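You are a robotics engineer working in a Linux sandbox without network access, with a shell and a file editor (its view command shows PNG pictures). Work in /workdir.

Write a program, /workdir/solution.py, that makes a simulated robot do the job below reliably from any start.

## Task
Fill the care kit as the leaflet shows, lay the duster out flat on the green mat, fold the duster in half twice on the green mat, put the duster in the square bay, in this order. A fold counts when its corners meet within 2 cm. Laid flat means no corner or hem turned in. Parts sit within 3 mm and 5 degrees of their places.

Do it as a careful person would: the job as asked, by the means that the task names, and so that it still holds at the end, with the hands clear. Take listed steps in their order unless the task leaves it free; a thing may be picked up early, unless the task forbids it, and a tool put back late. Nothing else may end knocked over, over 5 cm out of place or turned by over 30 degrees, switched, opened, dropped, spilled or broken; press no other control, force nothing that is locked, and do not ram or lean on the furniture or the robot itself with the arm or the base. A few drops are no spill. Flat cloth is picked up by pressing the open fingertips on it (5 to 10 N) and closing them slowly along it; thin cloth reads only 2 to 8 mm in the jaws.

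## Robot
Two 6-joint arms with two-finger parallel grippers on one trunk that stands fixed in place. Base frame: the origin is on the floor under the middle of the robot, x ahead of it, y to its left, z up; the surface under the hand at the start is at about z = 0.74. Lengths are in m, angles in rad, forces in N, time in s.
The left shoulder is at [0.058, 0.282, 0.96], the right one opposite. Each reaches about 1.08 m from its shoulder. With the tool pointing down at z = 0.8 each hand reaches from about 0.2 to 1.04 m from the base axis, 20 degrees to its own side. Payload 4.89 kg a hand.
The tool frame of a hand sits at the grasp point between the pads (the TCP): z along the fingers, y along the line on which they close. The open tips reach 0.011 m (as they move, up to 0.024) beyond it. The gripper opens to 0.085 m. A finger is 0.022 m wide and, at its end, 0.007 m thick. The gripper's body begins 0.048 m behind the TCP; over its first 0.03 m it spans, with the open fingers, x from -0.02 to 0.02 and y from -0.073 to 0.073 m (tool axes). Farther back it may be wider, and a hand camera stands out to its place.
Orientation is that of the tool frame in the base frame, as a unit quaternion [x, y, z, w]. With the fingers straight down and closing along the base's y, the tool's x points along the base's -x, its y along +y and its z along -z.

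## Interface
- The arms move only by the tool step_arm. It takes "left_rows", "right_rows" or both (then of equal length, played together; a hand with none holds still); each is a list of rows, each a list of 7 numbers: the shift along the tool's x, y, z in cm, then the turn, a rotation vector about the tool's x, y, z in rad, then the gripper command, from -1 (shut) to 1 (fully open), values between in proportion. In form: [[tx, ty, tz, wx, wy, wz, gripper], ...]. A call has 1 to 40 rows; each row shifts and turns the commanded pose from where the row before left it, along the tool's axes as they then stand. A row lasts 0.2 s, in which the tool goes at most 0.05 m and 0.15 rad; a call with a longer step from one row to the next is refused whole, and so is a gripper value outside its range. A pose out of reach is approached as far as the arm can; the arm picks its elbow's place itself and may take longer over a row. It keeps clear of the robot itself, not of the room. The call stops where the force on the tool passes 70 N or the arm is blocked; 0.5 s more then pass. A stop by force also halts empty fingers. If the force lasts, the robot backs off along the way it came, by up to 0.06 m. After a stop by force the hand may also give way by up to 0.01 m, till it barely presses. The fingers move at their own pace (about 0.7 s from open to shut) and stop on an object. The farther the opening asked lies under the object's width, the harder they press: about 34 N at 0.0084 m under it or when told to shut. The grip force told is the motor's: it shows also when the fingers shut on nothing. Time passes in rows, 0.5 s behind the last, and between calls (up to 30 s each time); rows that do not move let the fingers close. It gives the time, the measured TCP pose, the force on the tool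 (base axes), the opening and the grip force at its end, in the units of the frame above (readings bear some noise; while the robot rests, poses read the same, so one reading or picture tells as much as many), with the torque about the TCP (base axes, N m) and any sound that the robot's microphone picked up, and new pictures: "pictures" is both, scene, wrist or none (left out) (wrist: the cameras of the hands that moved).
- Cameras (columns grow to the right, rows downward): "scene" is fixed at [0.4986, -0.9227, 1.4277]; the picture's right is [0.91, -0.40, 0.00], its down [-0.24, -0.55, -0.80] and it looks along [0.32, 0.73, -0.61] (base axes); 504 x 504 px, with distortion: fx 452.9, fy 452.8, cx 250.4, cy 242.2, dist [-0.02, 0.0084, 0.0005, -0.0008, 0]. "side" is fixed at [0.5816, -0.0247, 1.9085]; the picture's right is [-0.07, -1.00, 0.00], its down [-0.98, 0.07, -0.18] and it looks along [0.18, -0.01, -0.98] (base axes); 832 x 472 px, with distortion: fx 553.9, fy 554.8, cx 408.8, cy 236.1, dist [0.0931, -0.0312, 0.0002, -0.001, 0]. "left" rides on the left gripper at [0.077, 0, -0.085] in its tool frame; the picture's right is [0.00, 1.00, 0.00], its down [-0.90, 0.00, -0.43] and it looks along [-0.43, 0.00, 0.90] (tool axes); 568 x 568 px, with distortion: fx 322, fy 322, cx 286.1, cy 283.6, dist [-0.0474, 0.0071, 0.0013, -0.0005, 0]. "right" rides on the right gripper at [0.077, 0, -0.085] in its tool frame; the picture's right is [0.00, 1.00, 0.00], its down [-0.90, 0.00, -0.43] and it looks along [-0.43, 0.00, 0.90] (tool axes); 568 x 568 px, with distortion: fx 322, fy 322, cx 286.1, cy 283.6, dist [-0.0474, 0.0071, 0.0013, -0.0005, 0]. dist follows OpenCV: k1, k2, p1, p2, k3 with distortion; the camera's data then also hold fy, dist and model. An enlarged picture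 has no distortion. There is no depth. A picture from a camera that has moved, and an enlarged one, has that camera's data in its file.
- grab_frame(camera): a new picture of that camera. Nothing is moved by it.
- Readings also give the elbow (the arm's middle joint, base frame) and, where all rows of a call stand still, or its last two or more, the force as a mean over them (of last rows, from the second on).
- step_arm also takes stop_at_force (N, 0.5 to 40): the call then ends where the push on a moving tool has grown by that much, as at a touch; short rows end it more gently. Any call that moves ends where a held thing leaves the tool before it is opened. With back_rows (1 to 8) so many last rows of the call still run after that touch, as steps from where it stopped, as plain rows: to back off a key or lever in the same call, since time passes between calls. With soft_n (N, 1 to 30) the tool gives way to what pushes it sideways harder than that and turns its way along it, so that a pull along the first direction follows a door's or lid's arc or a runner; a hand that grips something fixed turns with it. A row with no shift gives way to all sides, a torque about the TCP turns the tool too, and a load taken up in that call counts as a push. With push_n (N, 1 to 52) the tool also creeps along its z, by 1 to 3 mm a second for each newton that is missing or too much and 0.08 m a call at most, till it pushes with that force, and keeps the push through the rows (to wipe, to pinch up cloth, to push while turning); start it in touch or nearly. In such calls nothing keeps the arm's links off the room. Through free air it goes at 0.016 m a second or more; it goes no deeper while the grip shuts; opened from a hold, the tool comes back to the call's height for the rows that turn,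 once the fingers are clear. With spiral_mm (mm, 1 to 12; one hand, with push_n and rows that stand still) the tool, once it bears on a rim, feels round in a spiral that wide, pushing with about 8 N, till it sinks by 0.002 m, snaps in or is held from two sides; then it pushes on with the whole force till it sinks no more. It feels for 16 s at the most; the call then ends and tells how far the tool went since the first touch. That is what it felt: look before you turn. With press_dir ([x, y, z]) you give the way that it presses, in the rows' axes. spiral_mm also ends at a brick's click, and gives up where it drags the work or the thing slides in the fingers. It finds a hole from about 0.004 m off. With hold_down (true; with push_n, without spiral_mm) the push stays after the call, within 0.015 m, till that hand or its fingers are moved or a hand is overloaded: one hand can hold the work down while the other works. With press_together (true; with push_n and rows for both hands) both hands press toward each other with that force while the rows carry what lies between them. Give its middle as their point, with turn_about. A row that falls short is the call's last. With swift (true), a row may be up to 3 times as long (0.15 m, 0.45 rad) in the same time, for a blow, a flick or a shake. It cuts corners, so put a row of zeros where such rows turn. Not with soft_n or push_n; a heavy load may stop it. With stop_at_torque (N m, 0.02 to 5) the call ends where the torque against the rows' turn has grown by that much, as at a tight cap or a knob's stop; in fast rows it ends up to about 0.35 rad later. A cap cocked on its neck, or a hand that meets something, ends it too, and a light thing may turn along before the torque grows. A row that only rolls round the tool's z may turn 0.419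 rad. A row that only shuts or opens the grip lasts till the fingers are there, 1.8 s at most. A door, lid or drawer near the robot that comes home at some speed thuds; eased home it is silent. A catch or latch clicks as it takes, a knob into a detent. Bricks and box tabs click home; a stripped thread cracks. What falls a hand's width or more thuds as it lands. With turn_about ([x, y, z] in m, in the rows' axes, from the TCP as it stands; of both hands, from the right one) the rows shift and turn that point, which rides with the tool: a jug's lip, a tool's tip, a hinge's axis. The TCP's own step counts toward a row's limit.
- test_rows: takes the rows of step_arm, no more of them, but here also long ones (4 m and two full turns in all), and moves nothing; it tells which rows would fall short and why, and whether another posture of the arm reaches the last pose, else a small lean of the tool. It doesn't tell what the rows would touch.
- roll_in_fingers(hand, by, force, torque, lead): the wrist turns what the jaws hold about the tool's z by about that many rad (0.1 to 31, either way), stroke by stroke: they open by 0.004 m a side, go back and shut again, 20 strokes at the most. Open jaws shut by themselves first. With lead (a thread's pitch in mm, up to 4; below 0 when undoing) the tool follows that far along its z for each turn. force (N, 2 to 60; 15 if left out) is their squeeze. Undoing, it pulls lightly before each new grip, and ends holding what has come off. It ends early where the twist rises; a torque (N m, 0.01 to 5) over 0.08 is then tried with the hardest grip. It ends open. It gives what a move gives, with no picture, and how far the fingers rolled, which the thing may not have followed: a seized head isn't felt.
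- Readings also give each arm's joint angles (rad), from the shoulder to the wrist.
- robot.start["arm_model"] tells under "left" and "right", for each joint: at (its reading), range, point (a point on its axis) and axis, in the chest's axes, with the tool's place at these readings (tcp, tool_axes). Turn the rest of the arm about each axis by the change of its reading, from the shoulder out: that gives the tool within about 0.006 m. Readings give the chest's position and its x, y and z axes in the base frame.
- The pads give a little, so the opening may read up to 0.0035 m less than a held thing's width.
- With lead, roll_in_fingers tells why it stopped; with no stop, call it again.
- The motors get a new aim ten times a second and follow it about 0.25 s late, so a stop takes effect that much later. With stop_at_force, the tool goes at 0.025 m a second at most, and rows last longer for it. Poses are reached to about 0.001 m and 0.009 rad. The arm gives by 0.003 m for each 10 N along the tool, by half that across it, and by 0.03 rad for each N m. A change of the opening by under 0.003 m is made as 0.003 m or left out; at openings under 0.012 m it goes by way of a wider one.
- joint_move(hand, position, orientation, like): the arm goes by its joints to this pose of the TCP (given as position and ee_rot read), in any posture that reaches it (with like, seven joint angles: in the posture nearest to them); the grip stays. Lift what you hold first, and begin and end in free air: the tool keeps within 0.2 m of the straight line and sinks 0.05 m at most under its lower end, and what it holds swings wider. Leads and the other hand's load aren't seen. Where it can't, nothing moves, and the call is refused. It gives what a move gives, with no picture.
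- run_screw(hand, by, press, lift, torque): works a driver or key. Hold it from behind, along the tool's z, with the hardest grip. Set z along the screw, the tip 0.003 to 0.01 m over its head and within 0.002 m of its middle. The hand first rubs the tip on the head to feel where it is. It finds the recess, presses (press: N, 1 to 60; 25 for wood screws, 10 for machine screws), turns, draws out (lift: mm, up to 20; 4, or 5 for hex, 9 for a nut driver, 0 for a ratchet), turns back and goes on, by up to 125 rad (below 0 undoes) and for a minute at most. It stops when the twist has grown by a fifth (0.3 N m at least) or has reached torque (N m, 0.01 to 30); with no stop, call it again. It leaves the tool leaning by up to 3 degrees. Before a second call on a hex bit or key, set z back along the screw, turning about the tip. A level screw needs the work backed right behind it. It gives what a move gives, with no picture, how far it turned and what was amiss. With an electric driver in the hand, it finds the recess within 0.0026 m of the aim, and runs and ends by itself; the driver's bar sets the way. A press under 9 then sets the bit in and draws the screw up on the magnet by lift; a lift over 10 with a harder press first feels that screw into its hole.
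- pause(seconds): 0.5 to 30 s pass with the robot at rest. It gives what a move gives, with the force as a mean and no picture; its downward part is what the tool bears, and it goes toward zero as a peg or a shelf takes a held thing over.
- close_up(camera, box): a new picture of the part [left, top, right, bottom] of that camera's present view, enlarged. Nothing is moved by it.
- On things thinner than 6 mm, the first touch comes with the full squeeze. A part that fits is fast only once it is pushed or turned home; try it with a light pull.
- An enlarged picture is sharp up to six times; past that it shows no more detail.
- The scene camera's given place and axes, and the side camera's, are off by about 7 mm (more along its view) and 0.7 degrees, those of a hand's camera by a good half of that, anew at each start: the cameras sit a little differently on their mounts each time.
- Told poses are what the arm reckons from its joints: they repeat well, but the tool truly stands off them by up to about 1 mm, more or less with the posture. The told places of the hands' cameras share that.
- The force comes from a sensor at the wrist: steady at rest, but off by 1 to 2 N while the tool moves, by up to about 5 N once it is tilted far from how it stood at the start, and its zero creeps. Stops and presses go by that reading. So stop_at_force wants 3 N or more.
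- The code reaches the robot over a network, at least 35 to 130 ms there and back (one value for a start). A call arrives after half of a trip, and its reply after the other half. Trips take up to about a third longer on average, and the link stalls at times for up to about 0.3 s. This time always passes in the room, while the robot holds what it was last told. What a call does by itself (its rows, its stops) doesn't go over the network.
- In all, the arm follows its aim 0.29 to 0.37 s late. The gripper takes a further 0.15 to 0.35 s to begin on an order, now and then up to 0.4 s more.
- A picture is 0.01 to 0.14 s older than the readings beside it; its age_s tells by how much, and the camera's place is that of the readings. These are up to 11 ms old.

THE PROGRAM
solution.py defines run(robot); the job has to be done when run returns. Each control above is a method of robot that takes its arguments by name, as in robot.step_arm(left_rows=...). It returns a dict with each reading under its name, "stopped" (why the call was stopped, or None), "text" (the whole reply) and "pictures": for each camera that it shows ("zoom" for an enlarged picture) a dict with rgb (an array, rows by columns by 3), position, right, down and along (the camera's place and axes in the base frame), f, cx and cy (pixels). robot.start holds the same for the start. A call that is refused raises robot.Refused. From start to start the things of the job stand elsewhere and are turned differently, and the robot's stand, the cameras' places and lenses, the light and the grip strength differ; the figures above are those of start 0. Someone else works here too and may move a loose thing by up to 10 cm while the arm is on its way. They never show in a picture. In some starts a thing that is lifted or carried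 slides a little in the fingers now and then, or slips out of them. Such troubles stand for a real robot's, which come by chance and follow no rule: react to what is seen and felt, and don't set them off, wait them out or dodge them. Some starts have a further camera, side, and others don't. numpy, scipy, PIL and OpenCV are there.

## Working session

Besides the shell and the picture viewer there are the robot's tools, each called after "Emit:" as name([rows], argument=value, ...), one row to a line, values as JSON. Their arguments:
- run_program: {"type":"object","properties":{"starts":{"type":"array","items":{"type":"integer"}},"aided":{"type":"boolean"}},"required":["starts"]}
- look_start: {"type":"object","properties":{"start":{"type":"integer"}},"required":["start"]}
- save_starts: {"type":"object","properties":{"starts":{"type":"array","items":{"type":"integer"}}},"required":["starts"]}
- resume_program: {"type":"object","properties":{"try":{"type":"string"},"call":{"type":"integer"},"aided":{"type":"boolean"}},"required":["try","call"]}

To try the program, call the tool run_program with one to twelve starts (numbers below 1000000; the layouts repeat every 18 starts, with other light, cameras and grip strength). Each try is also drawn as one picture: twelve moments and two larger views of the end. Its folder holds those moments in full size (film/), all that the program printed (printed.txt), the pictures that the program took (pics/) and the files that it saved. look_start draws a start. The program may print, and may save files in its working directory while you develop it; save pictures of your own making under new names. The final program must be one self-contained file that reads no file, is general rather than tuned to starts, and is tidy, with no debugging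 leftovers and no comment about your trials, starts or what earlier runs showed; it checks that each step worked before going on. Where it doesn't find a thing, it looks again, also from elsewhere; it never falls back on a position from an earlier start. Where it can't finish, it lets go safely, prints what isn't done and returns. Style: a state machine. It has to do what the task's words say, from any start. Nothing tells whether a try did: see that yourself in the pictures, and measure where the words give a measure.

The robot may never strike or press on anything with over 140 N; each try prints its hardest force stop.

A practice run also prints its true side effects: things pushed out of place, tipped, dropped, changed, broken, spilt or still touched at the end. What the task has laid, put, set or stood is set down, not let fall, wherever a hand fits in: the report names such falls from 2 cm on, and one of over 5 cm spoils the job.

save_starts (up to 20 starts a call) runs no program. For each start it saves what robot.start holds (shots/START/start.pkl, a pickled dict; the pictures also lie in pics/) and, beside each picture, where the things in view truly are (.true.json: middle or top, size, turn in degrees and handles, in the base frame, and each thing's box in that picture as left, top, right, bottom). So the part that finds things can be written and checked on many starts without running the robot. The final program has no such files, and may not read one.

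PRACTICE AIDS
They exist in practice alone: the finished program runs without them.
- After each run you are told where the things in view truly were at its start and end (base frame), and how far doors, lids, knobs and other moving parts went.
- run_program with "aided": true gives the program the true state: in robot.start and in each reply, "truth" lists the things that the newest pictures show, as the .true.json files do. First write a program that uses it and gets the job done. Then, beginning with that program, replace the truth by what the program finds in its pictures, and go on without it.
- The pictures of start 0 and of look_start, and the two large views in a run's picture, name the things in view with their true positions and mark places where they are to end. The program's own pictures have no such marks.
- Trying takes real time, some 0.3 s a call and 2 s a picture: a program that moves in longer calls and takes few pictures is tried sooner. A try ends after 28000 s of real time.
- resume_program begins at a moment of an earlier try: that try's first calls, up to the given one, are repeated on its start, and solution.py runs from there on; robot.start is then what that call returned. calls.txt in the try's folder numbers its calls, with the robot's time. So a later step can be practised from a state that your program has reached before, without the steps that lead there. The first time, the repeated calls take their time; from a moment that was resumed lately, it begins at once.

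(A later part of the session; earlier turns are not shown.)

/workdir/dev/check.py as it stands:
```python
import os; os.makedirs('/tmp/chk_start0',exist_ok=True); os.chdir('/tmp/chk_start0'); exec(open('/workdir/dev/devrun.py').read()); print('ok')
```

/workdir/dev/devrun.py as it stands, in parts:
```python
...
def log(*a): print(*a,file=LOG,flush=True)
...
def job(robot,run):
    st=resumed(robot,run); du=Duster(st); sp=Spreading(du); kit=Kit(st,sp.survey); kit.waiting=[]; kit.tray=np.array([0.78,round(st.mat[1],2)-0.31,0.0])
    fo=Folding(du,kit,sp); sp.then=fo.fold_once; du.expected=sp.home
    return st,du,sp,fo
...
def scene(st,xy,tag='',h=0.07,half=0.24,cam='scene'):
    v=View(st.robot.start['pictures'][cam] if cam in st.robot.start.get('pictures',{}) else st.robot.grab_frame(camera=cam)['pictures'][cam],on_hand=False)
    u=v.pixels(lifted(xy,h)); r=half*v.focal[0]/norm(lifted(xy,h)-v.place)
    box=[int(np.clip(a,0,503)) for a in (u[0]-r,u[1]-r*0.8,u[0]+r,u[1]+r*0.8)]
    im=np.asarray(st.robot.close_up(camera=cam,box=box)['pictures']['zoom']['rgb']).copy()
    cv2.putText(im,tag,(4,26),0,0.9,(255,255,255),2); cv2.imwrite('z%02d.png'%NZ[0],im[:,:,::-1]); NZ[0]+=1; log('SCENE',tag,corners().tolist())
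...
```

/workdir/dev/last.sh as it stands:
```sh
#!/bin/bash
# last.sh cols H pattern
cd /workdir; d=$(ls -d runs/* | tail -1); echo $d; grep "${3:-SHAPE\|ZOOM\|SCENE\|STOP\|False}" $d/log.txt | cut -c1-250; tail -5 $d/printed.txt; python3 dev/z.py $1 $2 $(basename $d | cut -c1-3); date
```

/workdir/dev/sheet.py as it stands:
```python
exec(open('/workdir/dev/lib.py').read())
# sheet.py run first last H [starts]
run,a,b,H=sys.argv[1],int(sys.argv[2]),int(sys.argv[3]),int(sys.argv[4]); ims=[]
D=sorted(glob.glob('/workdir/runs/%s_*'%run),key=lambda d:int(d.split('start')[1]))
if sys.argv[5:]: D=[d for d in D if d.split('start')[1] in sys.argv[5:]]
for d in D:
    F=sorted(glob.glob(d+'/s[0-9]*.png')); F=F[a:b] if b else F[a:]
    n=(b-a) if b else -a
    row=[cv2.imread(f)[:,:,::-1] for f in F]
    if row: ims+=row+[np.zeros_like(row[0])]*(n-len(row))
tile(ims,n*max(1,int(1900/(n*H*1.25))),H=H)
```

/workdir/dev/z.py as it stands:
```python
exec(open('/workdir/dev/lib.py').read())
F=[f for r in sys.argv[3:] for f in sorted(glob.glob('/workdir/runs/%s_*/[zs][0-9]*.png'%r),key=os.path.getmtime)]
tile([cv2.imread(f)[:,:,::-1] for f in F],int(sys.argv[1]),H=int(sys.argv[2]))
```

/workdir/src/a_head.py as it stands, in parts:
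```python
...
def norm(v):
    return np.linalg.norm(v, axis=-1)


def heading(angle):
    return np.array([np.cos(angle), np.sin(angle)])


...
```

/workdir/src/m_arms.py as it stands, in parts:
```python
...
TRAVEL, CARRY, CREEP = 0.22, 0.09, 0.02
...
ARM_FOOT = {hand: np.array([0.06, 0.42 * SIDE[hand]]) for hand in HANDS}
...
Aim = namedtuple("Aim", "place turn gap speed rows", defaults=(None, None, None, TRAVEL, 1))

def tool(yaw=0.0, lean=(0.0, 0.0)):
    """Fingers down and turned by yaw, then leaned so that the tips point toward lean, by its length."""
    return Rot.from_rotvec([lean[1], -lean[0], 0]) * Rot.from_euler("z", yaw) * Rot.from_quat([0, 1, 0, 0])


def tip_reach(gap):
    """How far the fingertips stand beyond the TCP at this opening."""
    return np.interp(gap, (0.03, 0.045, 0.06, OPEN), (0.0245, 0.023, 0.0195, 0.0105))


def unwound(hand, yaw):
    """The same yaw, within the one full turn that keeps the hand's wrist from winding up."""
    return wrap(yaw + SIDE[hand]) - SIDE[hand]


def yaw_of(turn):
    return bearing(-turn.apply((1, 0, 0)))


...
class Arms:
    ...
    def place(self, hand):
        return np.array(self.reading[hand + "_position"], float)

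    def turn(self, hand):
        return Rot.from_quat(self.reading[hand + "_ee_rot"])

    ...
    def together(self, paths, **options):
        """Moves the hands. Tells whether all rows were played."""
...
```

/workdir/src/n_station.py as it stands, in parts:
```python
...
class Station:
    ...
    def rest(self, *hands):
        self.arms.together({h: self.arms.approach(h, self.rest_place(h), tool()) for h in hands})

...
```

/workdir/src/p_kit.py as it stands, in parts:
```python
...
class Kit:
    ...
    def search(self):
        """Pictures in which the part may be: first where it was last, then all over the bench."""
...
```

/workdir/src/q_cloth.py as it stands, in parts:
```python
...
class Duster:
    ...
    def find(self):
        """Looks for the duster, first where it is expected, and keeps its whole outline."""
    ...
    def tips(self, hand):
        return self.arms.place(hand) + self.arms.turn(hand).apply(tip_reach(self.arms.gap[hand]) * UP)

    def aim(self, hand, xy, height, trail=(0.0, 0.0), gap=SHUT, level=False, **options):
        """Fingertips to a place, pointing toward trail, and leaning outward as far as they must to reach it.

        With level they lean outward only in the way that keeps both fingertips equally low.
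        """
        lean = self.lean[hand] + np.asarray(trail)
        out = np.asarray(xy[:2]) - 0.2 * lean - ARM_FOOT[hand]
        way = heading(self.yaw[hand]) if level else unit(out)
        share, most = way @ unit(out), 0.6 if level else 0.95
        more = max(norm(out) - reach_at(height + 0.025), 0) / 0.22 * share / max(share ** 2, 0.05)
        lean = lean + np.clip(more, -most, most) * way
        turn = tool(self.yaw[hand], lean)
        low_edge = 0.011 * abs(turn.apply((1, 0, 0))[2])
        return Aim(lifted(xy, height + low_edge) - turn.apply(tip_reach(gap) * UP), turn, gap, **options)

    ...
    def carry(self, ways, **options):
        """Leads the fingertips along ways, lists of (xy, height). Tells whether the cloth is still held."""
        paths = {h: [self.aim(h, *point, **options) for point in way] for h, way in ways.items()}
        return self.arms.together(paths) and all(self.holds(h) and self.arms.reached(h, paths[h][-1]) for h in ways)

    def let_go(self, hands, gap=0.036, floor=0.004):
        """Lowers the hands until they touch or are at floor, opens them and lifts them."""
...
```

```bash
cd /workdir; python3 dev/ops.py 037 | grep .
```

```text
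start48 [0:0.28] corner [1:0.44] hem [2:0.47] hem [3:0.42] hem-FAIL [4:0.46] hem-FAIL [5:0.47] corner [6:0.36] hem [7:0.38] hem-FAIL [8:0.38] hem-FAIL [9:0.38] hem-FAIL [10:0.38] corner [11:0.43] hem [12:0.35] hem-FAIL [13:0.35] hem-FAIL [14:0.35] hem-FAIL [15:0.35] corner-FAIL
start49 [0:0.26] corner [1:0.34] hem [2:0.47] hem-FAIL [3:0.39] hem [4:0.87 286x279 c[19,3,6] z 0 1 0 0] smooth [5:0.95 293x291 c[1,2,4,1] z 1 1 0 3] [6:0.49 147x295 F1 3D15 xy10 z 0 6 12 0] [7:0.25 153x147 F2 3D59 xy59 z 4 11 4 0] [8:0.26 152x148 F2 3D59 xy59 z 4 11 4 0]
start50 [0:0.25] corner [1:0.39] hem [2:0.59] hem [3:0.89 269x291 c[5,3,3,8] z 4 7 0 0] smooth [4:0.96 293x290 c[1,4,4,3] z 3 7 0 0] [5:0.49 145x297 F1 3D15 xy14 z 4 8 1 0] [6:0.27 154x160 F2 3D46 xy46 z 8 0 0 1] [7:0.28 157x156 F2 3D37 xy36 z 13 5 6 8]
start51 [0:0.18] corner [1:0.31] hem [2:0.57] hem [3:0.80] hem [4:0.85 256x292 c[1,13,2,0] z 8 9 9 0] smooth [5:0.94 291x291 c[1,1,14,31] z 5 11 3 0] brush_ [6:0.96 292x292 c[1,1,10,2] z 5 17 2 1] clean [7:0.94 284x294 c[1,3,15,3] z 0 16 1 2] smooth [8:0.96 294x292 c[1,0,16,3] z 7 18 1 0] brush_ [9:0.97 293x294 c[1,1,11,2] z 5 17 2 0] clean [10:0.93 285x294 c[1,6,3,10] z 7 17 5 0] smooth [11:0.97 294x293 c[2,2,12,2] z 4 18 2 4] brush_ [12:0.97 294x293 c[2,2,12,2] z 4 17 2 4] flip [13:0.83] smooth [14:0.84] hem [15:0.89 266x295 c[4,3,1,15] z 0 0 6 0] smooth
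start52 [0:0.27] corner [1:0.46] hem [2:0.54] hem [3:0.97 292x298 c[16,5,5,6] z 0 0 8 0] smooth [4:0.97 294x292 c[4,3,4,1] z 0 0 6 0] [5:0.49 147x297 F1 3D14 xy11 z 0 13 26 0] [6:0.26 151x159 F2 3D27 xy26 z 0 0 0 6] [7:0.26 151x153 F2 3D19 xy18 z 6 5 5 12]
start53 [0:0.24] corner [1:0.44] hem [2:0.63] hem [3:0.95 287x295 c[4,3,8,1] z 3 0 0 0] smooth [4:0.96 292x292 c[2,2,1,2] z 1 0 0 0] [5:0.48 145x296 F1 3D7 xy7 z 2 0 0 0] [6:0.30 156x180 F2 3D86 xy85 z 2 0 18 3] [7:0.30 159x175 F2 3D88 xy88 z 8 16 18 7]
start54 [0:0.17] corner-FAIL [1:0.19] corner [2:0.53] hem [3:0.94 288x293 c[1,2,2,16] z 0 5 8 15] smooth [4:0.96 295x292 c[3,2,2,3] z 2 5 6 14] [5:0.49 147x297 F1 3D14 xy13 z 9 6 0 0] [6:0.29 157x169 F2 3D55 xy55 z 9 1 0 3] [7:0.29 159x162 F2 3D49 xy49 z 15 5 5 8]
start55 [0:0.17] corner [1:0.27] hem [2:0.55] hem [3:0.85 263x290 c[3,2,22,4] z 15 3 0 0] smooth [4:0.95 292x290 c[3,3,6,2] z 14 2 3 0] [5:0.49 146x296 F1 3D18 xy17 z 17 6 0 6] [6:0.25 159x151 F2 3D34 xy30 z 18 0 0 8] [7:0.27 162x147 F2 3D30 xy24 z 23 5 5 14]
start56 [0:0.25] corner [1:0.25] hem [2:0.58] hem [3:0.90 273x291 c[5,1,6,2] z 0 0 0 12] smooth [4:0.96 293x291 c[8,6,3,2] z 0 3 0 12] [5:0.48 144x296 F1 3D9 xy8 z 0 4 0 0] [6:0.26 148x159 F2 3D25 xy25 z 4 9 7 6] [7:0.28 149x164 F2 3D39 xy39 z 7 13 11 11]
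start57 [0:0.18] corner [1:0.37] hem [2:0.48] hem [3:0.49] hem [4:0.92 286x290 c[2,2,1,3] z 0 0 4 1] smooth [5:0.94 292x290 c[2,11,3,3] z 0 0 3 1] brush_ [6:0.93 290x287 c[2,10,3,2] z 0 0 3 1] clean [7:0.91 284x289 c[2,4,2,31] z 2 11 4 2] brush_ [8:0.94 289x292 c[21,2,4,2] z 1 2 4 1] flip [9:0.71] hem [10:0.90 288x279 c[11,2,2,5] z 8 22 0 0] smooth [11:0.95 292x291 c[15,1,1,2] z 7 25 0 0] brush_ [12:0.95 291x291 c[17,2,2,1] z 7 23 0 0] clean [13:0.95 289x294 c[16,3,7,3] z 8 24 1 0] smooth [14:0.95 292x293 c[14,2,3,2] z 9 16 0 0] brush_ [15:0.96 292x293 c[9,2,4,2] z 9 18 0 0] [16:0.48 146x293 F1 3D53 xy49 z 22 1 1 3] [17:0.28 150x165 F2 3D63 xy63 z 4 9 3 17] [18:0.26 149x159 F2 3D53 xy53 z 9 9 5 17]
start58 [0:0.19] corner [1:0.34] hem [2:0.45] hem-FAIL [3:0.21] hem [4:0.19] corner [5:0.42] hem [6:0.44] hem [7:0.46] corner [8:0.46] hem [9:0.85 278x279 c[3,4,1,10] z 9 0 6 5] hem [10:0.89 277x287 c[6,1,11,9] z 3 0 2 1] smooth [11:0.94 291x288 c[1,3,9,0] z 3 0 3 0] [12:0.48 144x292 F1 3D15 xy15 z 3 0 0 2] [13:0.25 146x161 F2 3D55 xy54 z 9 0 0 4] [14:0.27 150x157 F2 3D55 xy54 z 9 0 0 5]
start59 [0:0.27] corner [1:0.37] hem [2:0.35] hem-FAIL [3:0.35] hem [4:0.47] hem [5:0.42] hem-FAIL [6:0.42] hem-FAIL [7:0.42] hem-FAIL [8:0.42] corner [9:0.43] hem [10:0.85 279x272 c[5,1,0,5] z 0 0 0 12] smooth [11:0.90 289x277 c[5,1,3,2] z 0 0 0 12] clean [12:0.91 279x289 c[6,1,5,6] z 0 0 5 0] smooth [13:0.95 290x292 c[4,2,4,1] z 0 0 3 3] [14:0.48 144x296 F1 3D9 xy9 z 0 0 4 0] [15:0.25 160x149 F2 3D86 xy86 z 0 1 4 0] [16:0.26 163x145 F2 3D86 xy86 z 0 1 4 0]
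```

```bash
cd /workdir; cat > dev/f2.py <<'E'
import re,sys,glob,ast
import numpy as np
# per start: fold-2 widths and the corner offsets (mm) from their mean
for d in sorted(glob.glob('/workdir/runs/%s_*'%sys.argv[1]),key=lambda d:int(d.split('start')[1])):
    L=open(d+'/log.txt').read().split('\n'); print(d.split('_')[-1],[l for l in L if l.startswith('V ')])
    w=[]; last=''
    for l in L:
        if re.search(r'(pinch|carry)<(fold_once|fold_again|pack)',l): w.append('/'.join(re.findall(r' w([\d.]+)',l))+('!' if 'STOP' in l and 'stop_at' not in l else ''))
        if l.startswith('SHAPE') and w:
            K=np.array(ast.literal_eval(l.split('corners')[1].strip())); pose=ast.literal_eval(re.search(r'box (\[.*?\])',l).group(1))
            print('   w',' '.join(w[-3:]),'| yaw %.2f'%pose[2],re.search(r'\] (\[[\d., ]+\]) flaw (\d+)',l).groups(),np.round(1000*(K-[pose[0],pose[1],0.741])).astype(int).tolist() if len(K) else ''); w=[]
E
python3 dev/f2.py 037; python3 dev/sheet.py 037 -4 0 240 49 50 52 53 54 55 56 58 59
```

```text
start48 ["V {'rounds': 16, 'off2': 0.0, 'inset3': -0.006}"]
start49 ["V {'rounds': 16, 'path1': ((0.125, 0.135), (0.0, 0.09), (-0.03, 0.085), (-0.1, 0.012)), 'off2': 0.004, 'inset3': -0.006}"]
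   w 3.6/2.9 2.9/2.9 2.9/2.9 | yaw -0.02 ('[148.0, 297.0]', '2') [[64, 144, 0], [74, 144, 6], [72, -146, 12], [62, -146, 0]]
   w 4.4/6.8 4.0/6.4 4.4/6.4 | yaw 0.06 ('[153.0, 147.0]', '14') [[62, 74, 4], [66, 74, 11], [79, 57, 4], [19, 52, 0]]
   w 50.4 | yaw 0.06 ('[152.0, 148.0]', '8') [[61, 74, 4], [65, 74, 11], [78, 57, 4], [19, 52, 0]]
start50 ["V {'rounds': 16, 'off2': 0.008, 'inset3': -0.012}"]
   w 2.9/2.9 2.9/2.9 2.9/2.9 | yaw 0.01 ('[145.0, 300.0]', '3') [[69, 147, 4], [71, -144, 8], [61, -154, 1], [65, 143, 0]]
   w 5.8/4.5 5.1/4.5 5.1/4.5 | yaw -0.02 ('[154.0, 160.0]', '16') [[60, 65, 8], [83, 55, 0], [69, 79, 0], [43, 79, 1]]
   w 4.8 3.8 3.8 | yaw 0.03 ('[157.0, 156.0]', '9') [[57, 57, 13], [77, 70, 5], [72, 76, 6], [40, 70, 8]]
start51 ["V {'rounds': 16, 'path1': ((0.125, 0.135), (0.0, 0.09), (-0.03, 0.085), (-0.1, 0.012)), 'off2': 0.0, 'inset3': -0.012}"]
start52 ["V {'rounds': 16, 'off2': 0.004, 'inset3': -0.006}"]
   w 2.9/3.2 2.9/2.9 2.9/2.9 | yaw 0.00 ('[149.0, 304.0]', '2') [[60, 149, 0], [57, -141, 13], [62, -143, 26], [70, 143, 0]]
   w 6.4/11.6 4.9/11.6 4.9/11.6 | yaw 0.10 ('[151.0, 159.0]', '16') [[53, 87, 0], [39, 71, 0], [63, 72, 0], [65, 76, 6]]
   w 3.5 3.2 3.2 | yaw 0.09 ('[151.0, 153.0]', '4') [[59, 80, 6], [56, 80, 5], [66, 73, 5], [62, 63, 12]]
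start53 ["V {'rounds': 16, 'path1': ((0.125, 0.135), (0.0, 0.09), (-0.03, 0.085), (-0.1, 0.012)), 'off2': 0.008, 'inset3': -0.006}"]
   w 4.0/3.2 2.3/2.7 2.3/2.7 | yaw 0.00 ('[146.0, 298.0]', '4') [[67, -150, 2], [61, -149, 0], [62, 148, 0], [67, 142, 0]]
   w 11.1/10.5 10.5/9.7 10.5/10.1 | yaw 0.07 ('[156.0, 180.0]', '29') [[72, 62, 2], [6, 84, 0], [-1, 106, 18], [65, 52, 3]]
   w 10.5 9.7 9.7 | yaw -0.06 ('[159.0, 175.0]', '27') [[81, 55, 8], [10, 100, 16], [16, 100, 18], [73, 39, 7]]
start54 ["V {'rounds': 16, 'off2': 0.0, 'inset3': -0.012}"]
   w 4.0/2.5 3.2/2.5 3.2/2.5 | yaw -0.01 ('[148.0, 301.0]', '3') [[71, 148, 9], [67, -144, 6], [57, -152, 0], [65, 146, 0]]
   w 7.2/5.1 6.8/4.4 6.8/4.4 | yaw -0.15 ('[157.0, 169.0]', '10') [[62, 60, 9], [88, 37, 1], [63, 86, 0], [56, 60, 3]]
   w 4.0 4.0 4.0 | yaw -0.04 ('[159.0, 162.0]', '15') [[62, 51, 15], [85, 40, 5], [59, 82, 5], [53, 55, 8]]
start55 ["V {'rounds': 16, 'path1': ((0.125, 0.135), (0.0, 0.09), (-0.03, 0.085), (-0.1, 0.012)), 'off2': 0.004, 'inset3': -0.012}"]
   w 3.3/3.3 2.3/2.3 2.3/2.3 | yaw 0.02 ('[147.0, 298.0]', '3') [[61, 145, 17], [75, -135, 6], [65, -149, 0], [58, 141, 6]]
   w 5.9/3.6 4.0/3.6 4.0/3.6 | yaw 0.04 ('[159.0, 151.0]', '24') [[71, 70, 18], [62, 58, 0], [44, 83, 0], [58, 75, 8]]
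   w 6.3 3.6 3.6 | yaw -0.07 ('[162.0, 147.0]', '6') [[76, 59, 23], [64, 56, 5], [55, 72, 5], [67, 63, 14]]
start56 ["V {'rounds': 16, 'off2': 0.008, 'inset3': -0.006}"]
   w 3.2/3.2 2.7/2.7 2.7/2.7 | yaw -0.02 ('[144.0, 297.0]', '3') [[65, -149, 0], [73, 142, 4], [69, 149, 0], [60, -145, 0]]
   w 4.4/4.1 4.1/4.1 4.1/4.1 | yaw 0.01 ('[148.0, 159.0]', '12') [[73, 73, 4], [70, 56, 9], [62, 70, 7], [63, 80, 6]]
   w 6.8 4.1 4.1 | yaw -0.02 ('[149.0, 164.0]', '5') [[76, 72, 7], [69, 40, 13], [64, 60, 11], [65, 79, 11]]
start57 ["V {'rounds': 16, 'path1': ((0.125, 0.135), (0.0, 0.09), (-0.03, 0.085), (-0.1, 0.012)), 'off2': 0.0, 'inset3': -0.006}"]
   w 2.8/4.8 2.8/2.5 2.8/2.5 | yaw 0.00 ('[147.0, 298.0]', '3') [[67, -145, 22], [39, -104, 1], [63, 148, 1], [71, 144, 3]]
   w 4.5/4.8 4.5/4.8 4.5/4.8 | yaw 0.03 ('[150.0, 165.0]', '6') [[73, 54, 4], [35, 28, 9], [47, 90, 3], [68, 67, 17]]
   w 9.5 9.5 9.5 | yaw 0.01 ('[149.0, 159.0]', '4') [[73, 63, 9], [34, 32, 9], [49, 83, 5], [69, 49, 17]]
start58 ["V {'rounds': 16, 'off2': 0.004, 'inset3': -0.012}"]
   w 4.0/2.9 2.3/2.9 2.3/2.9 | yaw 0.01 ('[146.0, 294.0]', '3') [[72, -150, 3], [67, -146, 0], [58, 150, 0], [63, 135, 2]]
   w 4.0/10.8 4.0/10.4 4.0/10.4 | yaw 0.23 ('[146.0, 161.0]', '18') [[69, 63, 9], [15, 54, 0], [45, 91, 0], [58, 65, 4]]
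   w 50.4 | yaw 0.11 ('[150.0, 157.0]', '9') [[70, 62, 9], [16, 53, 0], [46, 89, 0], [59, 64, 5]]
start59 ["V {'rounds': 16, 'path1': ((0.125, 0.135), (0.0, 0.09), (-0.03, 0.085), (-0.1, 0.012)), 'off2': 0.008, 'inset3': -0.012}"]
   w 3.6/2.8 2.4/2.8 2.4/2.8 | yaw 0.02 ('[144.0, 295.0]', '2') [[62, 150, 0], [71, 146, 0], [75, -146, 4], [69, -146, 0]]
   w 4.3/4.8 4.1/4.3 4.1/4.3 | yaw 0.03 ('[160.0, 149.0]', '21') [[64, 50, 0], [62, 53, 1], [96, 15, 4], [17, 50, 0]]
   w 50.4 | yaw 0.00 ('[163.0, 145.0]', '21') [[64, 51, 0], [62, 54, 1], [96, 16, 4], [17, 51, 0]]
```

View /workdir/dev/m.png

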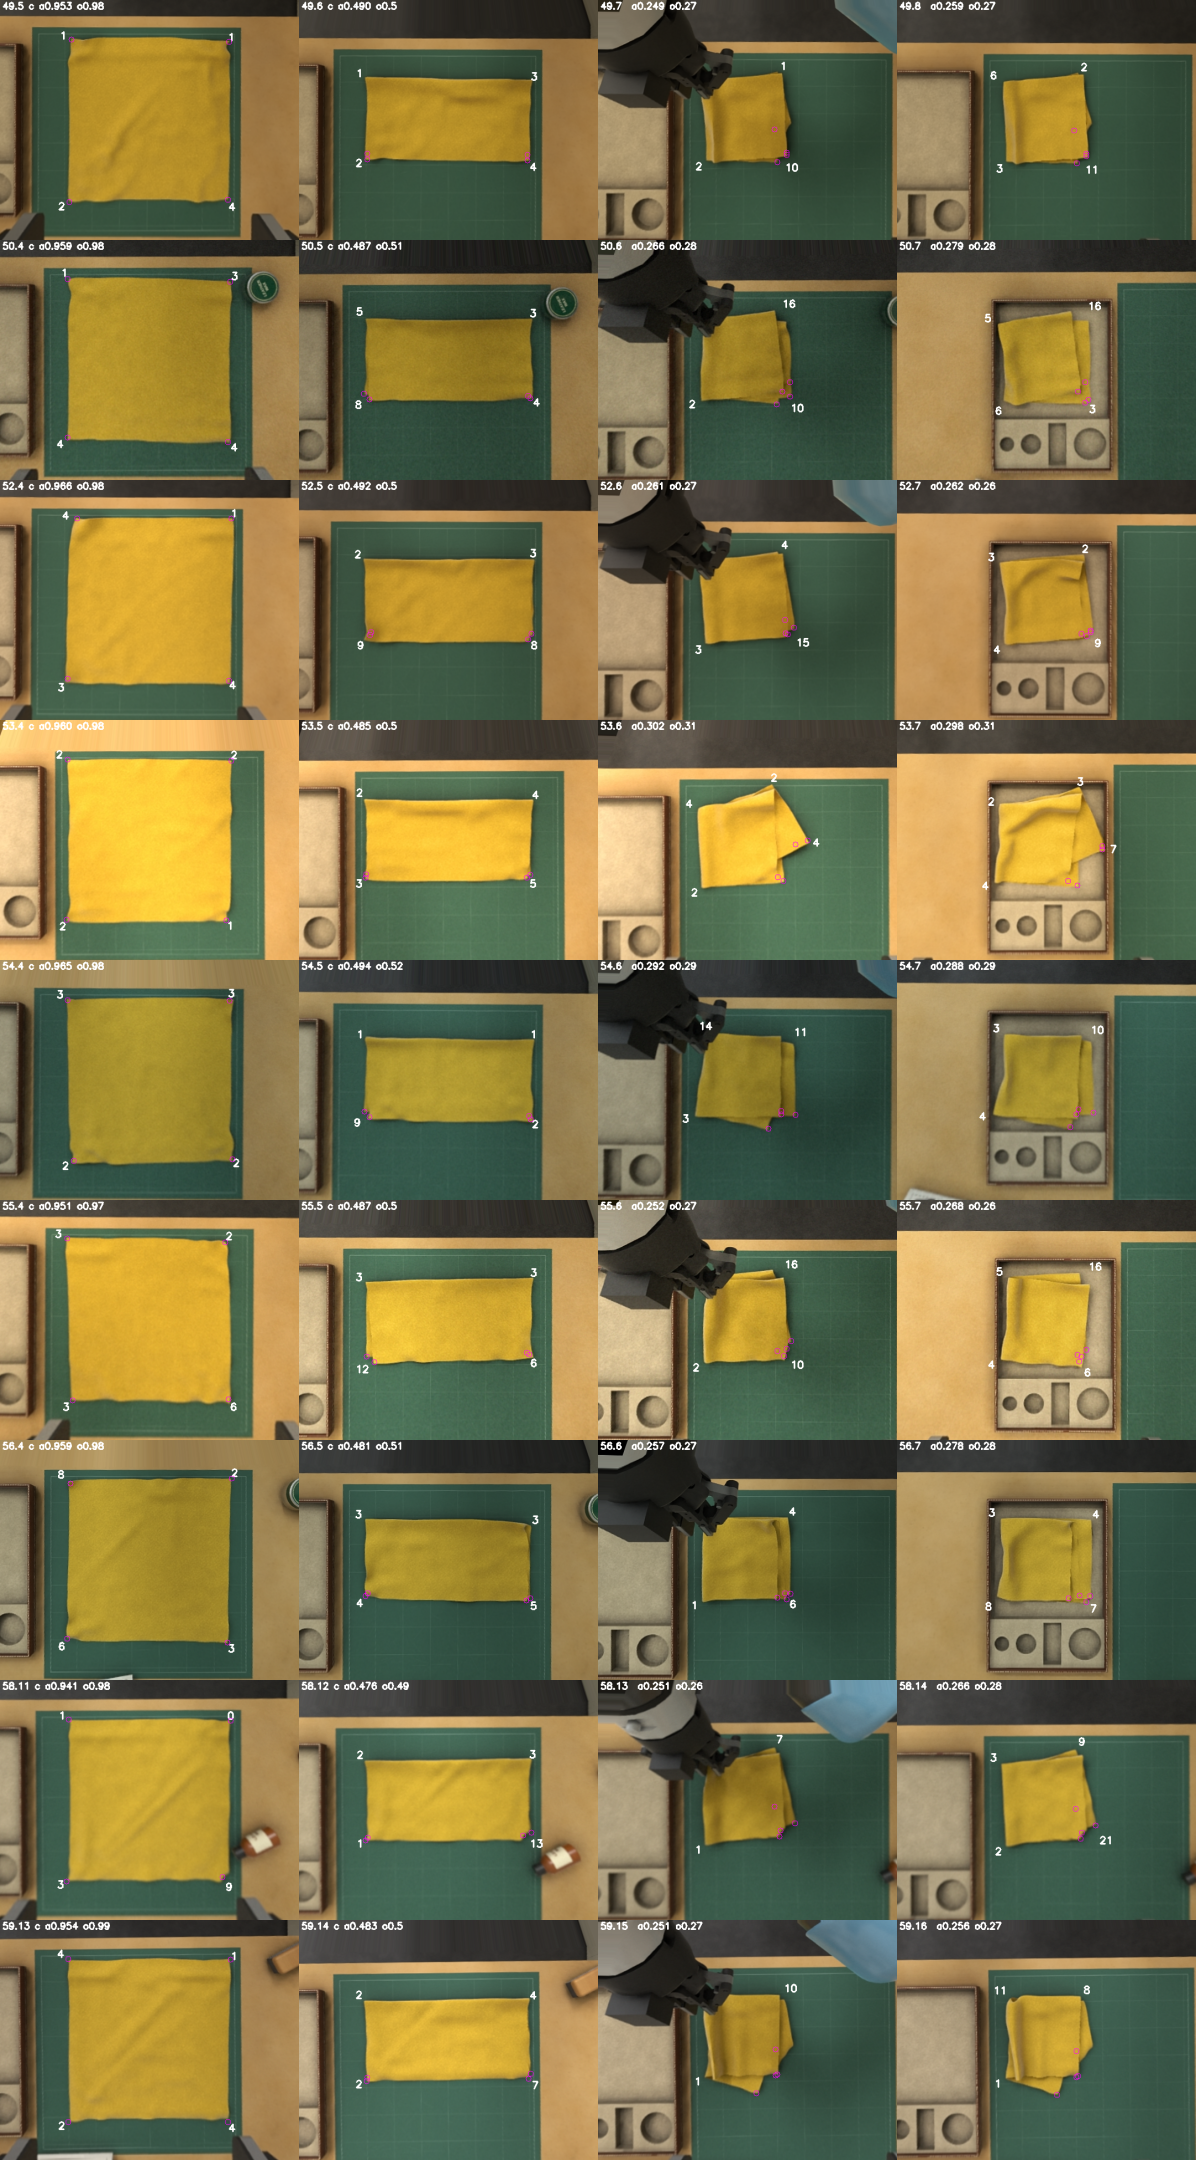

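```bash
cd /workdir; python3 dev/f2.py 031 | grep -A3 -B1 "^   w" | grep -v '^--' | cut -c1-170; for r in 027 028 029 030 032 033 034; do python3 dev/f2.py $r 2>/dev/null| grep "^   w" | cut -c1-170; done; nproc; free -g | head -2
```

```text
start38 []
   w 2.9/2.9 2.9/2.9 2.9/2.9 | yaw -0.00 ('[149.0, 298.0]', '3') [[68, 149, 9], [65, 145, 0], [61, -150, 0], [69, -140, 0]]
   w 7.3/4.4 6.8/4.4 6.8/4.4 | yaw -0.01 ('[149.0, 151.0]', '4') [[71, 72, 10], [67, 70, 1], [65, 76, 0], [77, 41, 6]]
   w 3.3 3.3 3.3 | yaw -0.07 ('[154.0, 153.0]', '8') [[80, 52, 19], [71, 66, 11], [70, 73, 10], [73, 53, 9]]
start39 []
start40 []
start41 []
   w 2.9/2.9 2.9/2.9 2.9/2.9 | yaw -0.00 ('[147.0, 297.0]', '4') [[60, 149, 0], [67, -144, 0], [72, -146, 8], [71, 144, 0]]
   w 4.3/4.3 4.1/4.3 4.1/4.3 | yaw -0.01 ('[150.0, 152.0]', '13') [[66, 68, 1], [60, 64, 0], [68, 36, 0], [66, 73, 1]]
   w 9.9 9.6 9.6 | yaw 0.02 ('[153.0, 149.0]', '3') [[70, 73, 9], [65, 70, 7], [70, 69, 5], [70, 61, 11]]
start42 []
   w 2.9/2.3 2.9/2.3 2.9/2.3 | yaw 0.01 ('[153.0, 305.0]', '8') [[67, 157, 0], [81, -138, 0], [48, -155, 0], [62, 142, 0]]
   w 5.9/3.2 3.2/2.9 3.2/3.2 | yaw -0.05 ('[157.0, 151.0]', '8') [[75, 75, 4], [84, 36, 4], [45, 57, 0], [54, 68, 14]]
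   w 3.6 3.2 3.2 | yaw -0.07 ('[154.0, 169.0]', '11') [[78, 58, 9], [77, 53, 6], [44, 86, 5], [55, 55, 13]]
start43 []
   w 2.5/2.7 2.5/2.7 2.5/2.7 | yaw -0.00 ('[146.0, 296.0]', '2') [[64, -147, 4], [67, 143, 0], [72, 151, 1], [72, -143, 5]]
   w 4.0/4.5 4.0/4.5 4.0/4.5 | yaw 0.01 ('[150.0, 152.0]', '16') [[58, 79, 0], [65, 73, 0], [71, 76, 1], [72, 57, 0]]
   w 3.5 3.2 3.2 | yaw -0.15 ('[157.0, 144.0]', '4') [[67, 66, 5], [74, 60, 5], [86, 56, 5], [76, 45, 5]]
start44 []
   w 3.4/2.7 2.7/2.7 2.7/2.7 | yaw 0.01 ('[145.0, 295.0]', '2') [[64, 149, 5], [71, 142, 7], [70, -148, 12], [67, -146, 1]]
   w 8.0/4.6 4.6/4.6 4.6/4.6 | yaw 0.00 ('[147.0, 150.0]', '12') [[67, 72, 5], [66, 69, 12], [52, 50, 3], [65, 59, 0]]
   w 8.0 3.4 3.4 | yaw -0.01 ('[149.0, 144.0]', '3') [[74, 68, 12], [70, 63, 14], [71, 65, 5], [73, 65, 7]]
start45 []
   w 2.3/3.9 2.3/2.3 2.3/2.3 | yaw -0.01 ('[146.0, 298.0]', '3') [[70, 148, 6], [65, 145, 4], [61, -151, 0], [71, -139, 8]]
   w 4.4/3.6 4.4/3.6 4.4/3.6 | yaw 0.03 ('[151.0, 160.0]', '10') [[70, 70, 6], [66, 69, 3], [38, 95, 0], [76, 51, 0]]
   w 6.0 3.1 3.1 | yaw 0.03 ('[154.0, 162.0]', '7') [[75, 61, 16], [71, 63, 10], [45, 90, 5], [75, 58, 5]]
start46 []
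start47 []
   w 6.7/4.8 4.8/4.0 4.8/4.0 | yaw -0.03 ('[154.0, 156.0]', '5') [[69, 66, 17], [67, 36, 0], [80, 73, 0], [67, 68, 6]]
   w 4.0/3.5 4.0/3.5 4.0/3.5 | yaw -0.03 ('[156.0, 154.0]', '8') [[68, 70, 14], [66, 36, 0], [80, 75, 0], [67, 68, 4]]
   w 4.5/6.1 4.5/4.5 4.5/4.5 | yaw -0.05 ('[155.0, 159.0]', '7') [[65, 65, 14], [89, 47, 0], [81, 75, 0], [66, 65, 4]]
   w 3.5 3.5 3.5 | yaw 0.14 ('[160.0, 159.0]', '9') [[52, 65, 20], [75, 73, 5], [69, 89, 6], [55, 66, 11]]
2
               total        used        free      shared  buff/cache   available
Mem:               3           0           3           0           0           3
```

View /workdir/runs/037_start54/film.png

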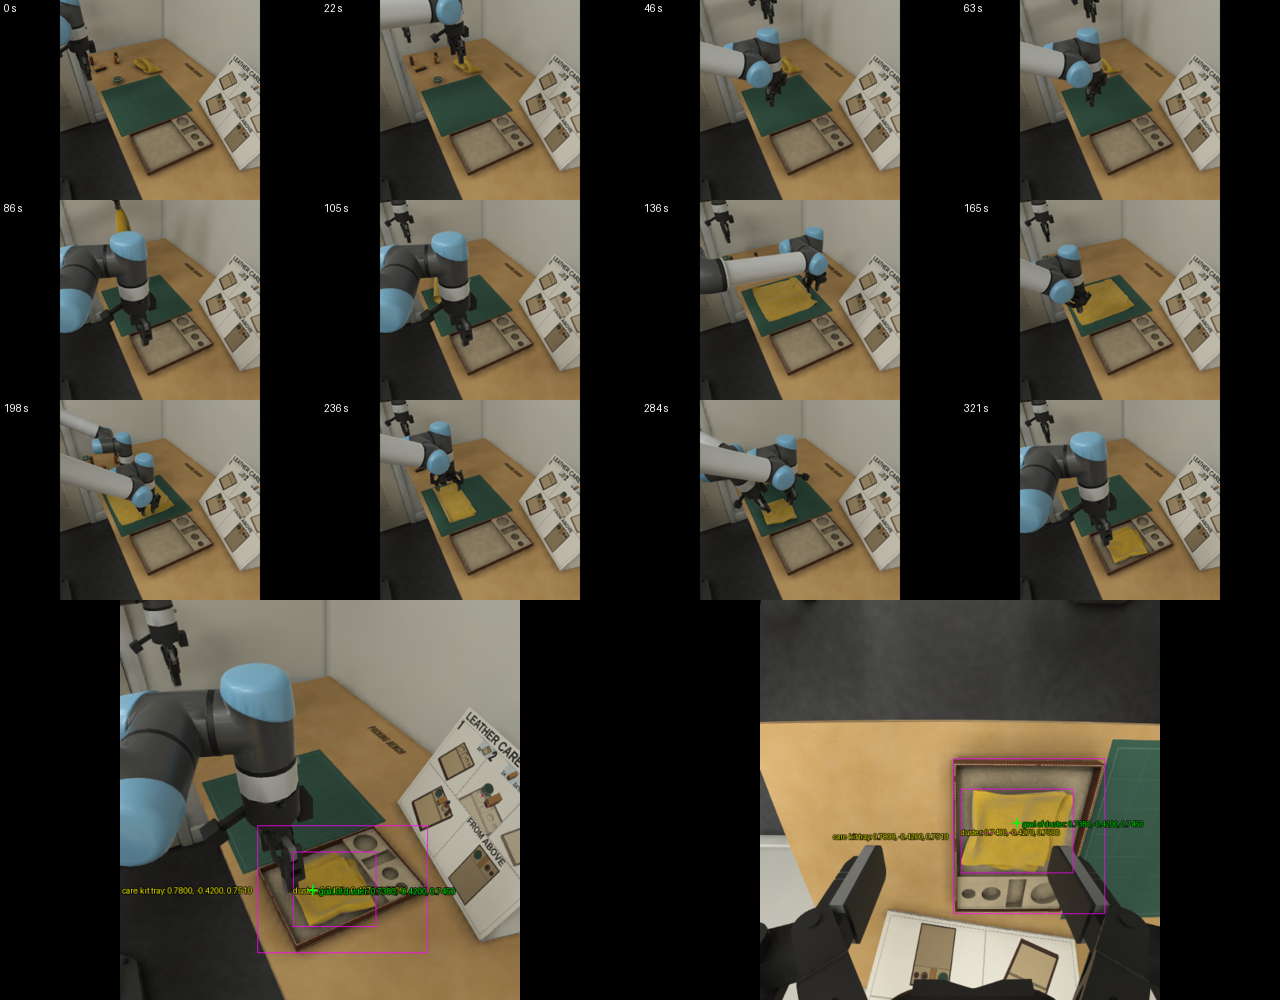

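```bash
cd /workdir; cat > dev/exp.py <<'E'
def edge_land(st,du,near,half,yaw0,y0,h=0.02,xe=0.80,trail=0.0,pics=True):
    A=st.arms; mid=(du.tips('left')+du.tips('right'))[:2]/2; turn=-SIDE[near]*np.pi/2-yaw0
    yaw=dict(du.yaw); paths={h_:[] for h_ in HANDS}
    for k in np.linspace(0,1,6)[1:]:
        way=heading(yaw0+k*turn); m=mid+k*(np.array([0.535,y0])-mid)
        du.lean[near]=0.4*way
        for h_ in HANDS:
            du.yaw[h_]=yaw[h_]+k*turn
            paths[h_].append(du.aim(h_,m+(-1 if h_==near else 1)*half*way,0.15,speed=0.1))
    A.together(paths)
    if pics: scene(st,(0.535,y0),'hang',h=0.07,half=0.16)
    def go(*pts): return du.carry({h_:[((x,y0+SIDE[h_]*half),z,(-t,0)) for x,z,t in pts] for h_ in HANDS},speed=0.07)
    go((0.535,h+0.02,0),(0.60,h+0.005,trail),(0.64,h,trail))
    if pics: scene(st,(0.6,y0),'mid',h=0.0,half=0.16)
    go((xe-0.02,h,trail),(xe,0.014,trail))
    if pics: scene(st,(0.73,y0),'end',h=0.0,half=0.16)
def run(robot):
    st,du,sp,fo=job(robot,'031_start41'); A=st.arms
    du.lean['left']=np.array([0.4,0]); 
    for h in HANDS: du.yaw[h]=unwound(h,yaw_of(Rot.from_rotvec([-du.lean[h][1],du.lean[h][0],0])*A.turn(h)))
    log(du.yaw)
    held={h:du.tips(h)[:2] for h in HANDS}; half=norm(held['left']-held['right'])/2
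    du.carry({h:[(held[h],0.15)] for h in HANDS},speed=0.06)
    edge_land(st,du,'left',half,0.0,st.mat[1])
    du.let_go(HANDS,0.02,floor=0.007); st.rest(*HANDS); du.expected=np.array([0.72,st.mat[1]]); du.find()
E
python3 dev/check.py
```

```text
ok
```

Emit:
resume_program(try="031_start41", call=155, aided=true)

```text
start 41: the program ran to its end; ended at 435 s after 16 calls; force stops 0; side effects: none; picture: runs/038_start41/film.png
truly, at the start (base frame, m): wax tin middle [0.761, 0.271, 0.753], turned -130.0 degrees; horsehair brush middle [0.619, 0.165, 0.756], turned -153.0 degrees; balm bottle middle [0.717, 0.155, 0.779], turned 28.0 degrees; edge slicker middle [0.801, 0.351, 0.771], turned -61.0 degrees; duster middle [0.873, 0.178, 0.758], its own corners [[0.896, 0.301, 0.741], [0.901, 0.198, 0.741], [0.909, 0.027, 0.741], [0.828, 0.225, 0.742]], 28% lying open; green mat top [0.79, -0.11, 0.74], turned -90.0 degrees; square bay top [0.738, -0.42, 0.745], turned -90.0 degrees; care kit tray middle [0.78, -0.42, 0.751], turned -90.0 degrees; door lever middle [0.389, 0.672, 1.021], turned to -0.0 degrees (shut 0.0, open 40.0)
truly, at the end (base frame, m): wax tin middle [0.625, 0.499, 0.753], turned -52.0 degrees; horsehair brush middle [0.619, 0.165, 0.756], turned -153.0 degrees; balm bottle middle [0.692, 0.489, 0.779], turned 111.0 degrees; edge slicker middle [0.801, 0.351, 0.771], turned -61.0 degrees; duster middle [0.759, -0.117, 0.745], its own corners [[0.709, -0.198, 0.743], [0.686, -0.182, 0.741], [0.684, -0.185, 0.75], [0.709, -0.198, 0.741]], 27% lying open; green mat top [0.79, -0.11, 0.74], turned -90.0 degrees; square bay top [0.738, -0.42, 0.745], turned -90.0 degrees; care kit tray middle [0.78, -0.42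, 0.751], turned -90.0 degrees; door lever middle [0.389, 0.672, 1.021], turned to -0.0 degrees (shut 0.0, open 40.0)
truly, parts that move: door lever turns from 0 (shut) to 40 (open) degrees: -0 at the start, -0 to -0 on the way, -0 at the end
```

```bash
cd /workdir; dev/last.sh 4 420 'SHAPE\|STOP\|False\|TEXT\|SCENE\|edge_land'
```

```text
runs/038_start41
   #2 t=415/59 edge_land  l[0.535, -0.0492, 0.9172] F[-2.0, -0.9, 1.4] w4.1 r[0.5354, -0.1625, 0.9137] F[-0.5, 0.2, -0.5] w4.3 
SCENE hang [[0.535, -0.186, 0.776], [0.521, -0.171, 0.771], [0.513, -0.181, 0.775], [0.542, -0.185, 0.778]]
   #5 t=419/84 carry<go<edge_land  l[0.6396, -0.0489, 0.7869] F[-2.3, -1.2, 1.5] w4.1 r[0.6401, -0.1623, 0.7856] F[-0.8, 0.7, 0.1] w4.3 
SCENE mid [[0.566, -0.198, 0.718], [0.557, -0.181, 0.7], [0.549, -0.185, 0.702], [0.567, -0.196, 0.714]]
   #8 t=423/102 carry<go<edge_land  l[0.8008, -0.0487, 0.7803] F[-2.9, -0.8, 1.9] w4.1 r[0.7991, -0.1631, 0.7786] F[-1.2, 0.4, 2.1] w4.3 
SCENE end [[0.705, -0.196, 0.742], [0.683, -0.179, 0.741], [0.68, -0.182, 0.747], [0.703, -0.195, 0.741]]
   #11 t=424/109 let_go {'stop_at_force': 3} l[0.8006, -0.0486, 0.7793] F[-2.1, -0.9, 1.2] w4.1 r[0.7996, -0.1631, 0.7767] F[0.0, 1.0, 1.0] w4.3 STOP stopped in row 2 (right hand): the force on the tool changed by as much as was asked; the 
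SHAPE 0  area 0.270 open 0.27 top 0.768 box [0.7614, -0.1137, 0.0241] [155.0, 152.0] flaw 7 cuts [12, 2, 2, 3] D [28, 30, 2, 10, 29, 28] corners [[0.709, -0.198, 0.743], [0.686, -0.182, 0.741], [0.684, -0.185, 0.75], [0.709, -0.198, 0.741]]
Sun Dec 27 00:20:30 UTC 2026
```

View /workdir/dev/m.png

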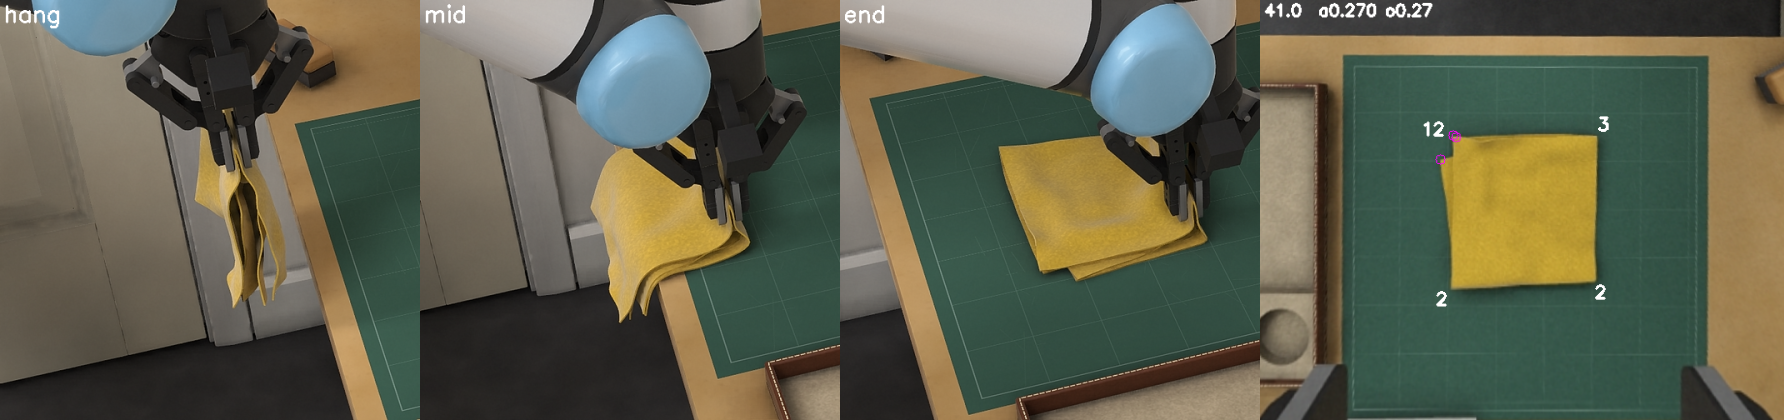

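```bash
cd /workdir; python3 - <<'E'
p='src/q_cloth.py'; s=open(p).read()
s=s.replace('''        lean = self.lean[hand] + np.asarray(trail)
        out = np.asarray(xy[:2]) - 0.2 * lean - ARM_FOOT[hand]
''','''        out = np.asarray(xy[:2]) - 0.2 * (self.lean[hand] + trail) - ARM_FOOT[hand]
''')
s=s.replace('''        lean = lean + np.clip(more, -most, most) * way
        turn = tool(self.yaw[hand], lean)
''','''        turn = leaning(trail + np.clip(more, -most, most) * way) * leaning(self.lean[hand]) * tool(self.yaw[hand])
''')
open(p,'w').write(s)
p='src/m_arms.py'; s=open(p).read()
a=s.index("def tool("); b=s.index("def tip_reach")
s=s[:a]+'''def tool(yaw=0.0):
    """Fingers down and turned by yaw."""
    return Rot.from_euler("z", yaw) * Rot.from_quat([0, 1, 0, 0])


def leaning(toward):
    """The turn that makes upright fingers point toward this plane vector, by its length in rad."""
    return Rot.from_rotvec([toward[1], -toward[0], 0])


'''+s[b:]
open(p,'w').write(s)
E
grep -n "tool(" src/p_kit.py src/n_station.py
cat > dev/edge.py <<'E'
def edge_land(st,du,near,half,yaw0,y0,h=0.02,xe=0.77,trail=0.0,pics=True):
    A=st.arms; mid=(du.tips('left')+du.tips('right'))[:2]/2; turn=-SIDE[near]*np.pi/2-yaw0
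    yaw=dict(du.yaw); paths={h_:[] for h_ in HANDS}
    for k in np.linspace(0,1,6)[1:]:
        way=heading(yaw0+k*turn); m=mid+k*(np.array([0.535,y0])-mid)
        du.lean[near]=0.4*way
        for h_ in HANDS:
            du.yaw[h_]=yaw[h_]+k*turn
            paths[h_].append(du.aim(h_,m+(-1 if h_==near else 1)*half*way,0.15,speed=0.1))
    A.together(paths)
    def go(*pts): return du.carry({h_:[((x,y0+SIDE[h_]*half),z,(-t,0)) for x,z,t in pts] for h_ in HANDS},speed=0.07)
    go((0.535,h+0.02,0),(0.60,h+0.005,trail/2),(0.64,h,trail))
    if pics: scene(st,(0.6,y0),'mid',h=0.0,half=0.16)
    go((xe-0.02,h,trail),(xe,0.014,trail))
    if pics: scene(st,(0.73,y0),'end',h=0.0,half=0.16)
    log('TURN',[np.round(A.turn(h_).apply(UP),2) for h_ in HANDS])
def leaned_release(st,du,hands,gap=0.016):
    A=st.arms
    A.together({h:[Aim(gap=gap)] for h in hands})
    A.together({h:[Aim(A.place(h)-0.022*A.turn(h).apply(UP),speed=0.04),Aim(A.place(h)-0.022*A.turn(h).apply(UP)+(-0.02,0,0.06),speed=CARRY)] for h in hands})
    du.lean=dict.fromkeys(HANDS,np.zeros(2))
E
cat > dev/exp.py <<'E'
exec(open('/workdir/dev/edge.py').read())
def run(robot):
    st,du,sp,fo=job(robot,'031_start41'); A=st.arms
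    du.lean['left']=np.array([0.4,0]); 
    for h in HANDS: du.yaw[h]=unwound(h,yaw_of(leaning(-du.lean[h])*A.turn(h)))
    held={h:du.tips(h)[:2] for h in HANDS}; half=norm(held['left']-held['right'])/2
    du.carry({h:[(held[h],0.15)] for h in HANDS},speed=0.06)
    edge_land(st,du,'left',half,0.0,-0.03,trail=0.8,xe=0.75)
    leaned_release(st,du,HANDS); st.rest(*HANDS); du.expected=np.array([0.72,st.mat[1]]); du.find()
E
python3 dev/check.py
```

```text
src/p_kit.py:69:        if not self.carry("right", 0.0, pocket, tool(final)):
src/p_kit.py:71:        if self.seat(pocket, tool(final), rest + TRAY_FLOOR):
src/p_kit.py:251:            if not arms.move(hand, *arms.approach(hand, above, tool(yaw), gap), Aim()):
src/p_kit.py:257:            arms.move(hand, Aim(above, tool(yaw), gap))
src/n_station.py:28:        self.arms.move(hand, *self.arms.approach(hand, place, tool(yaw), OPEN), Aim())
src/n_station.py:36:        self.arms.together({h: self.arms.approach(h, self.rest_place(h), tool()) for h in hands})
ok
```

Emit:
resume_program(try="031_start41", call=155, aided=true)

```text
start 41: the program ran to its end; ended at 432 s after 16 calls; force stops 0; side effects: none; picture: runs/039_start41/film.png
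truly, at the start (base frame, m): wax tin middle [0.761, 0.271, 0.753], turned -130.0 degrees; horsehair brush middle [0.619, 0.165, 0.756], turned -153.0 degrees; balm bottle middle [0.717, 0.155, 0.779], turned 28.0 degrees; edge slicker middle [0.801, 0.351, 0.771], turned -61.0 degrees; duster middle [0.873, 0.178, 0.758], its own corners [[0.896, 0.301, 0.741], [0.901, 0.198, 0.741], [0.909, 0.027, 0.741], [0.828, 0.225, 0.742]], 28% lying open; green mat top [0.79, -0.11, 0.74], turned -90.0 degrees; square bay top [0.738, -0.42, 0.745], turned -90.0 degrees; care kit tray middle [0.78, -0.42, 0.751], turned -90.0 degrees; door lever middle [0.389, 0.672, 1.021], turned to -0.0 degrees (shut 0.0, open 40.0)
truly, at the end (base frame, m): wax tin middle [0.625, 0.499, 0.753], turned -52.0 degrees; horsehair brush middle [0.619, 0.165, 0.756], turned -153.0 degrees; balm bottle middle [0.692, 0.489, 0.779], turned 111.0 degrees; edge slicker middle [0.801, 0.351, 0.771], turned -61.0 degrees; duster middle [0.657, -0.037, 0.744], its own corners [[0.594, -0.114, 0.743], [0.589, -0.102, 0.744], [0.587, -0.105, 0.751], [0.594, -0.114, 0.741]], 26% lying open; green mat top [0.79, -0.11, 0.74], turned -90.0 degrees; square bay top [0.738, -0.42, 0.745], turned -90.0 degrees; care kit tray middle [0.78, -0.42, 0.751], turned -90.0 degrees; door lever middle [0.389, 0.672, 1.021], turned to -0.0 degrees (shut 0.0, open 40.0)
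truly, parts that move: door lever turns from 0 (shut) to 40 (open) degrees: -0 at the start, -0 to -0 on the way, -0 at the end
```

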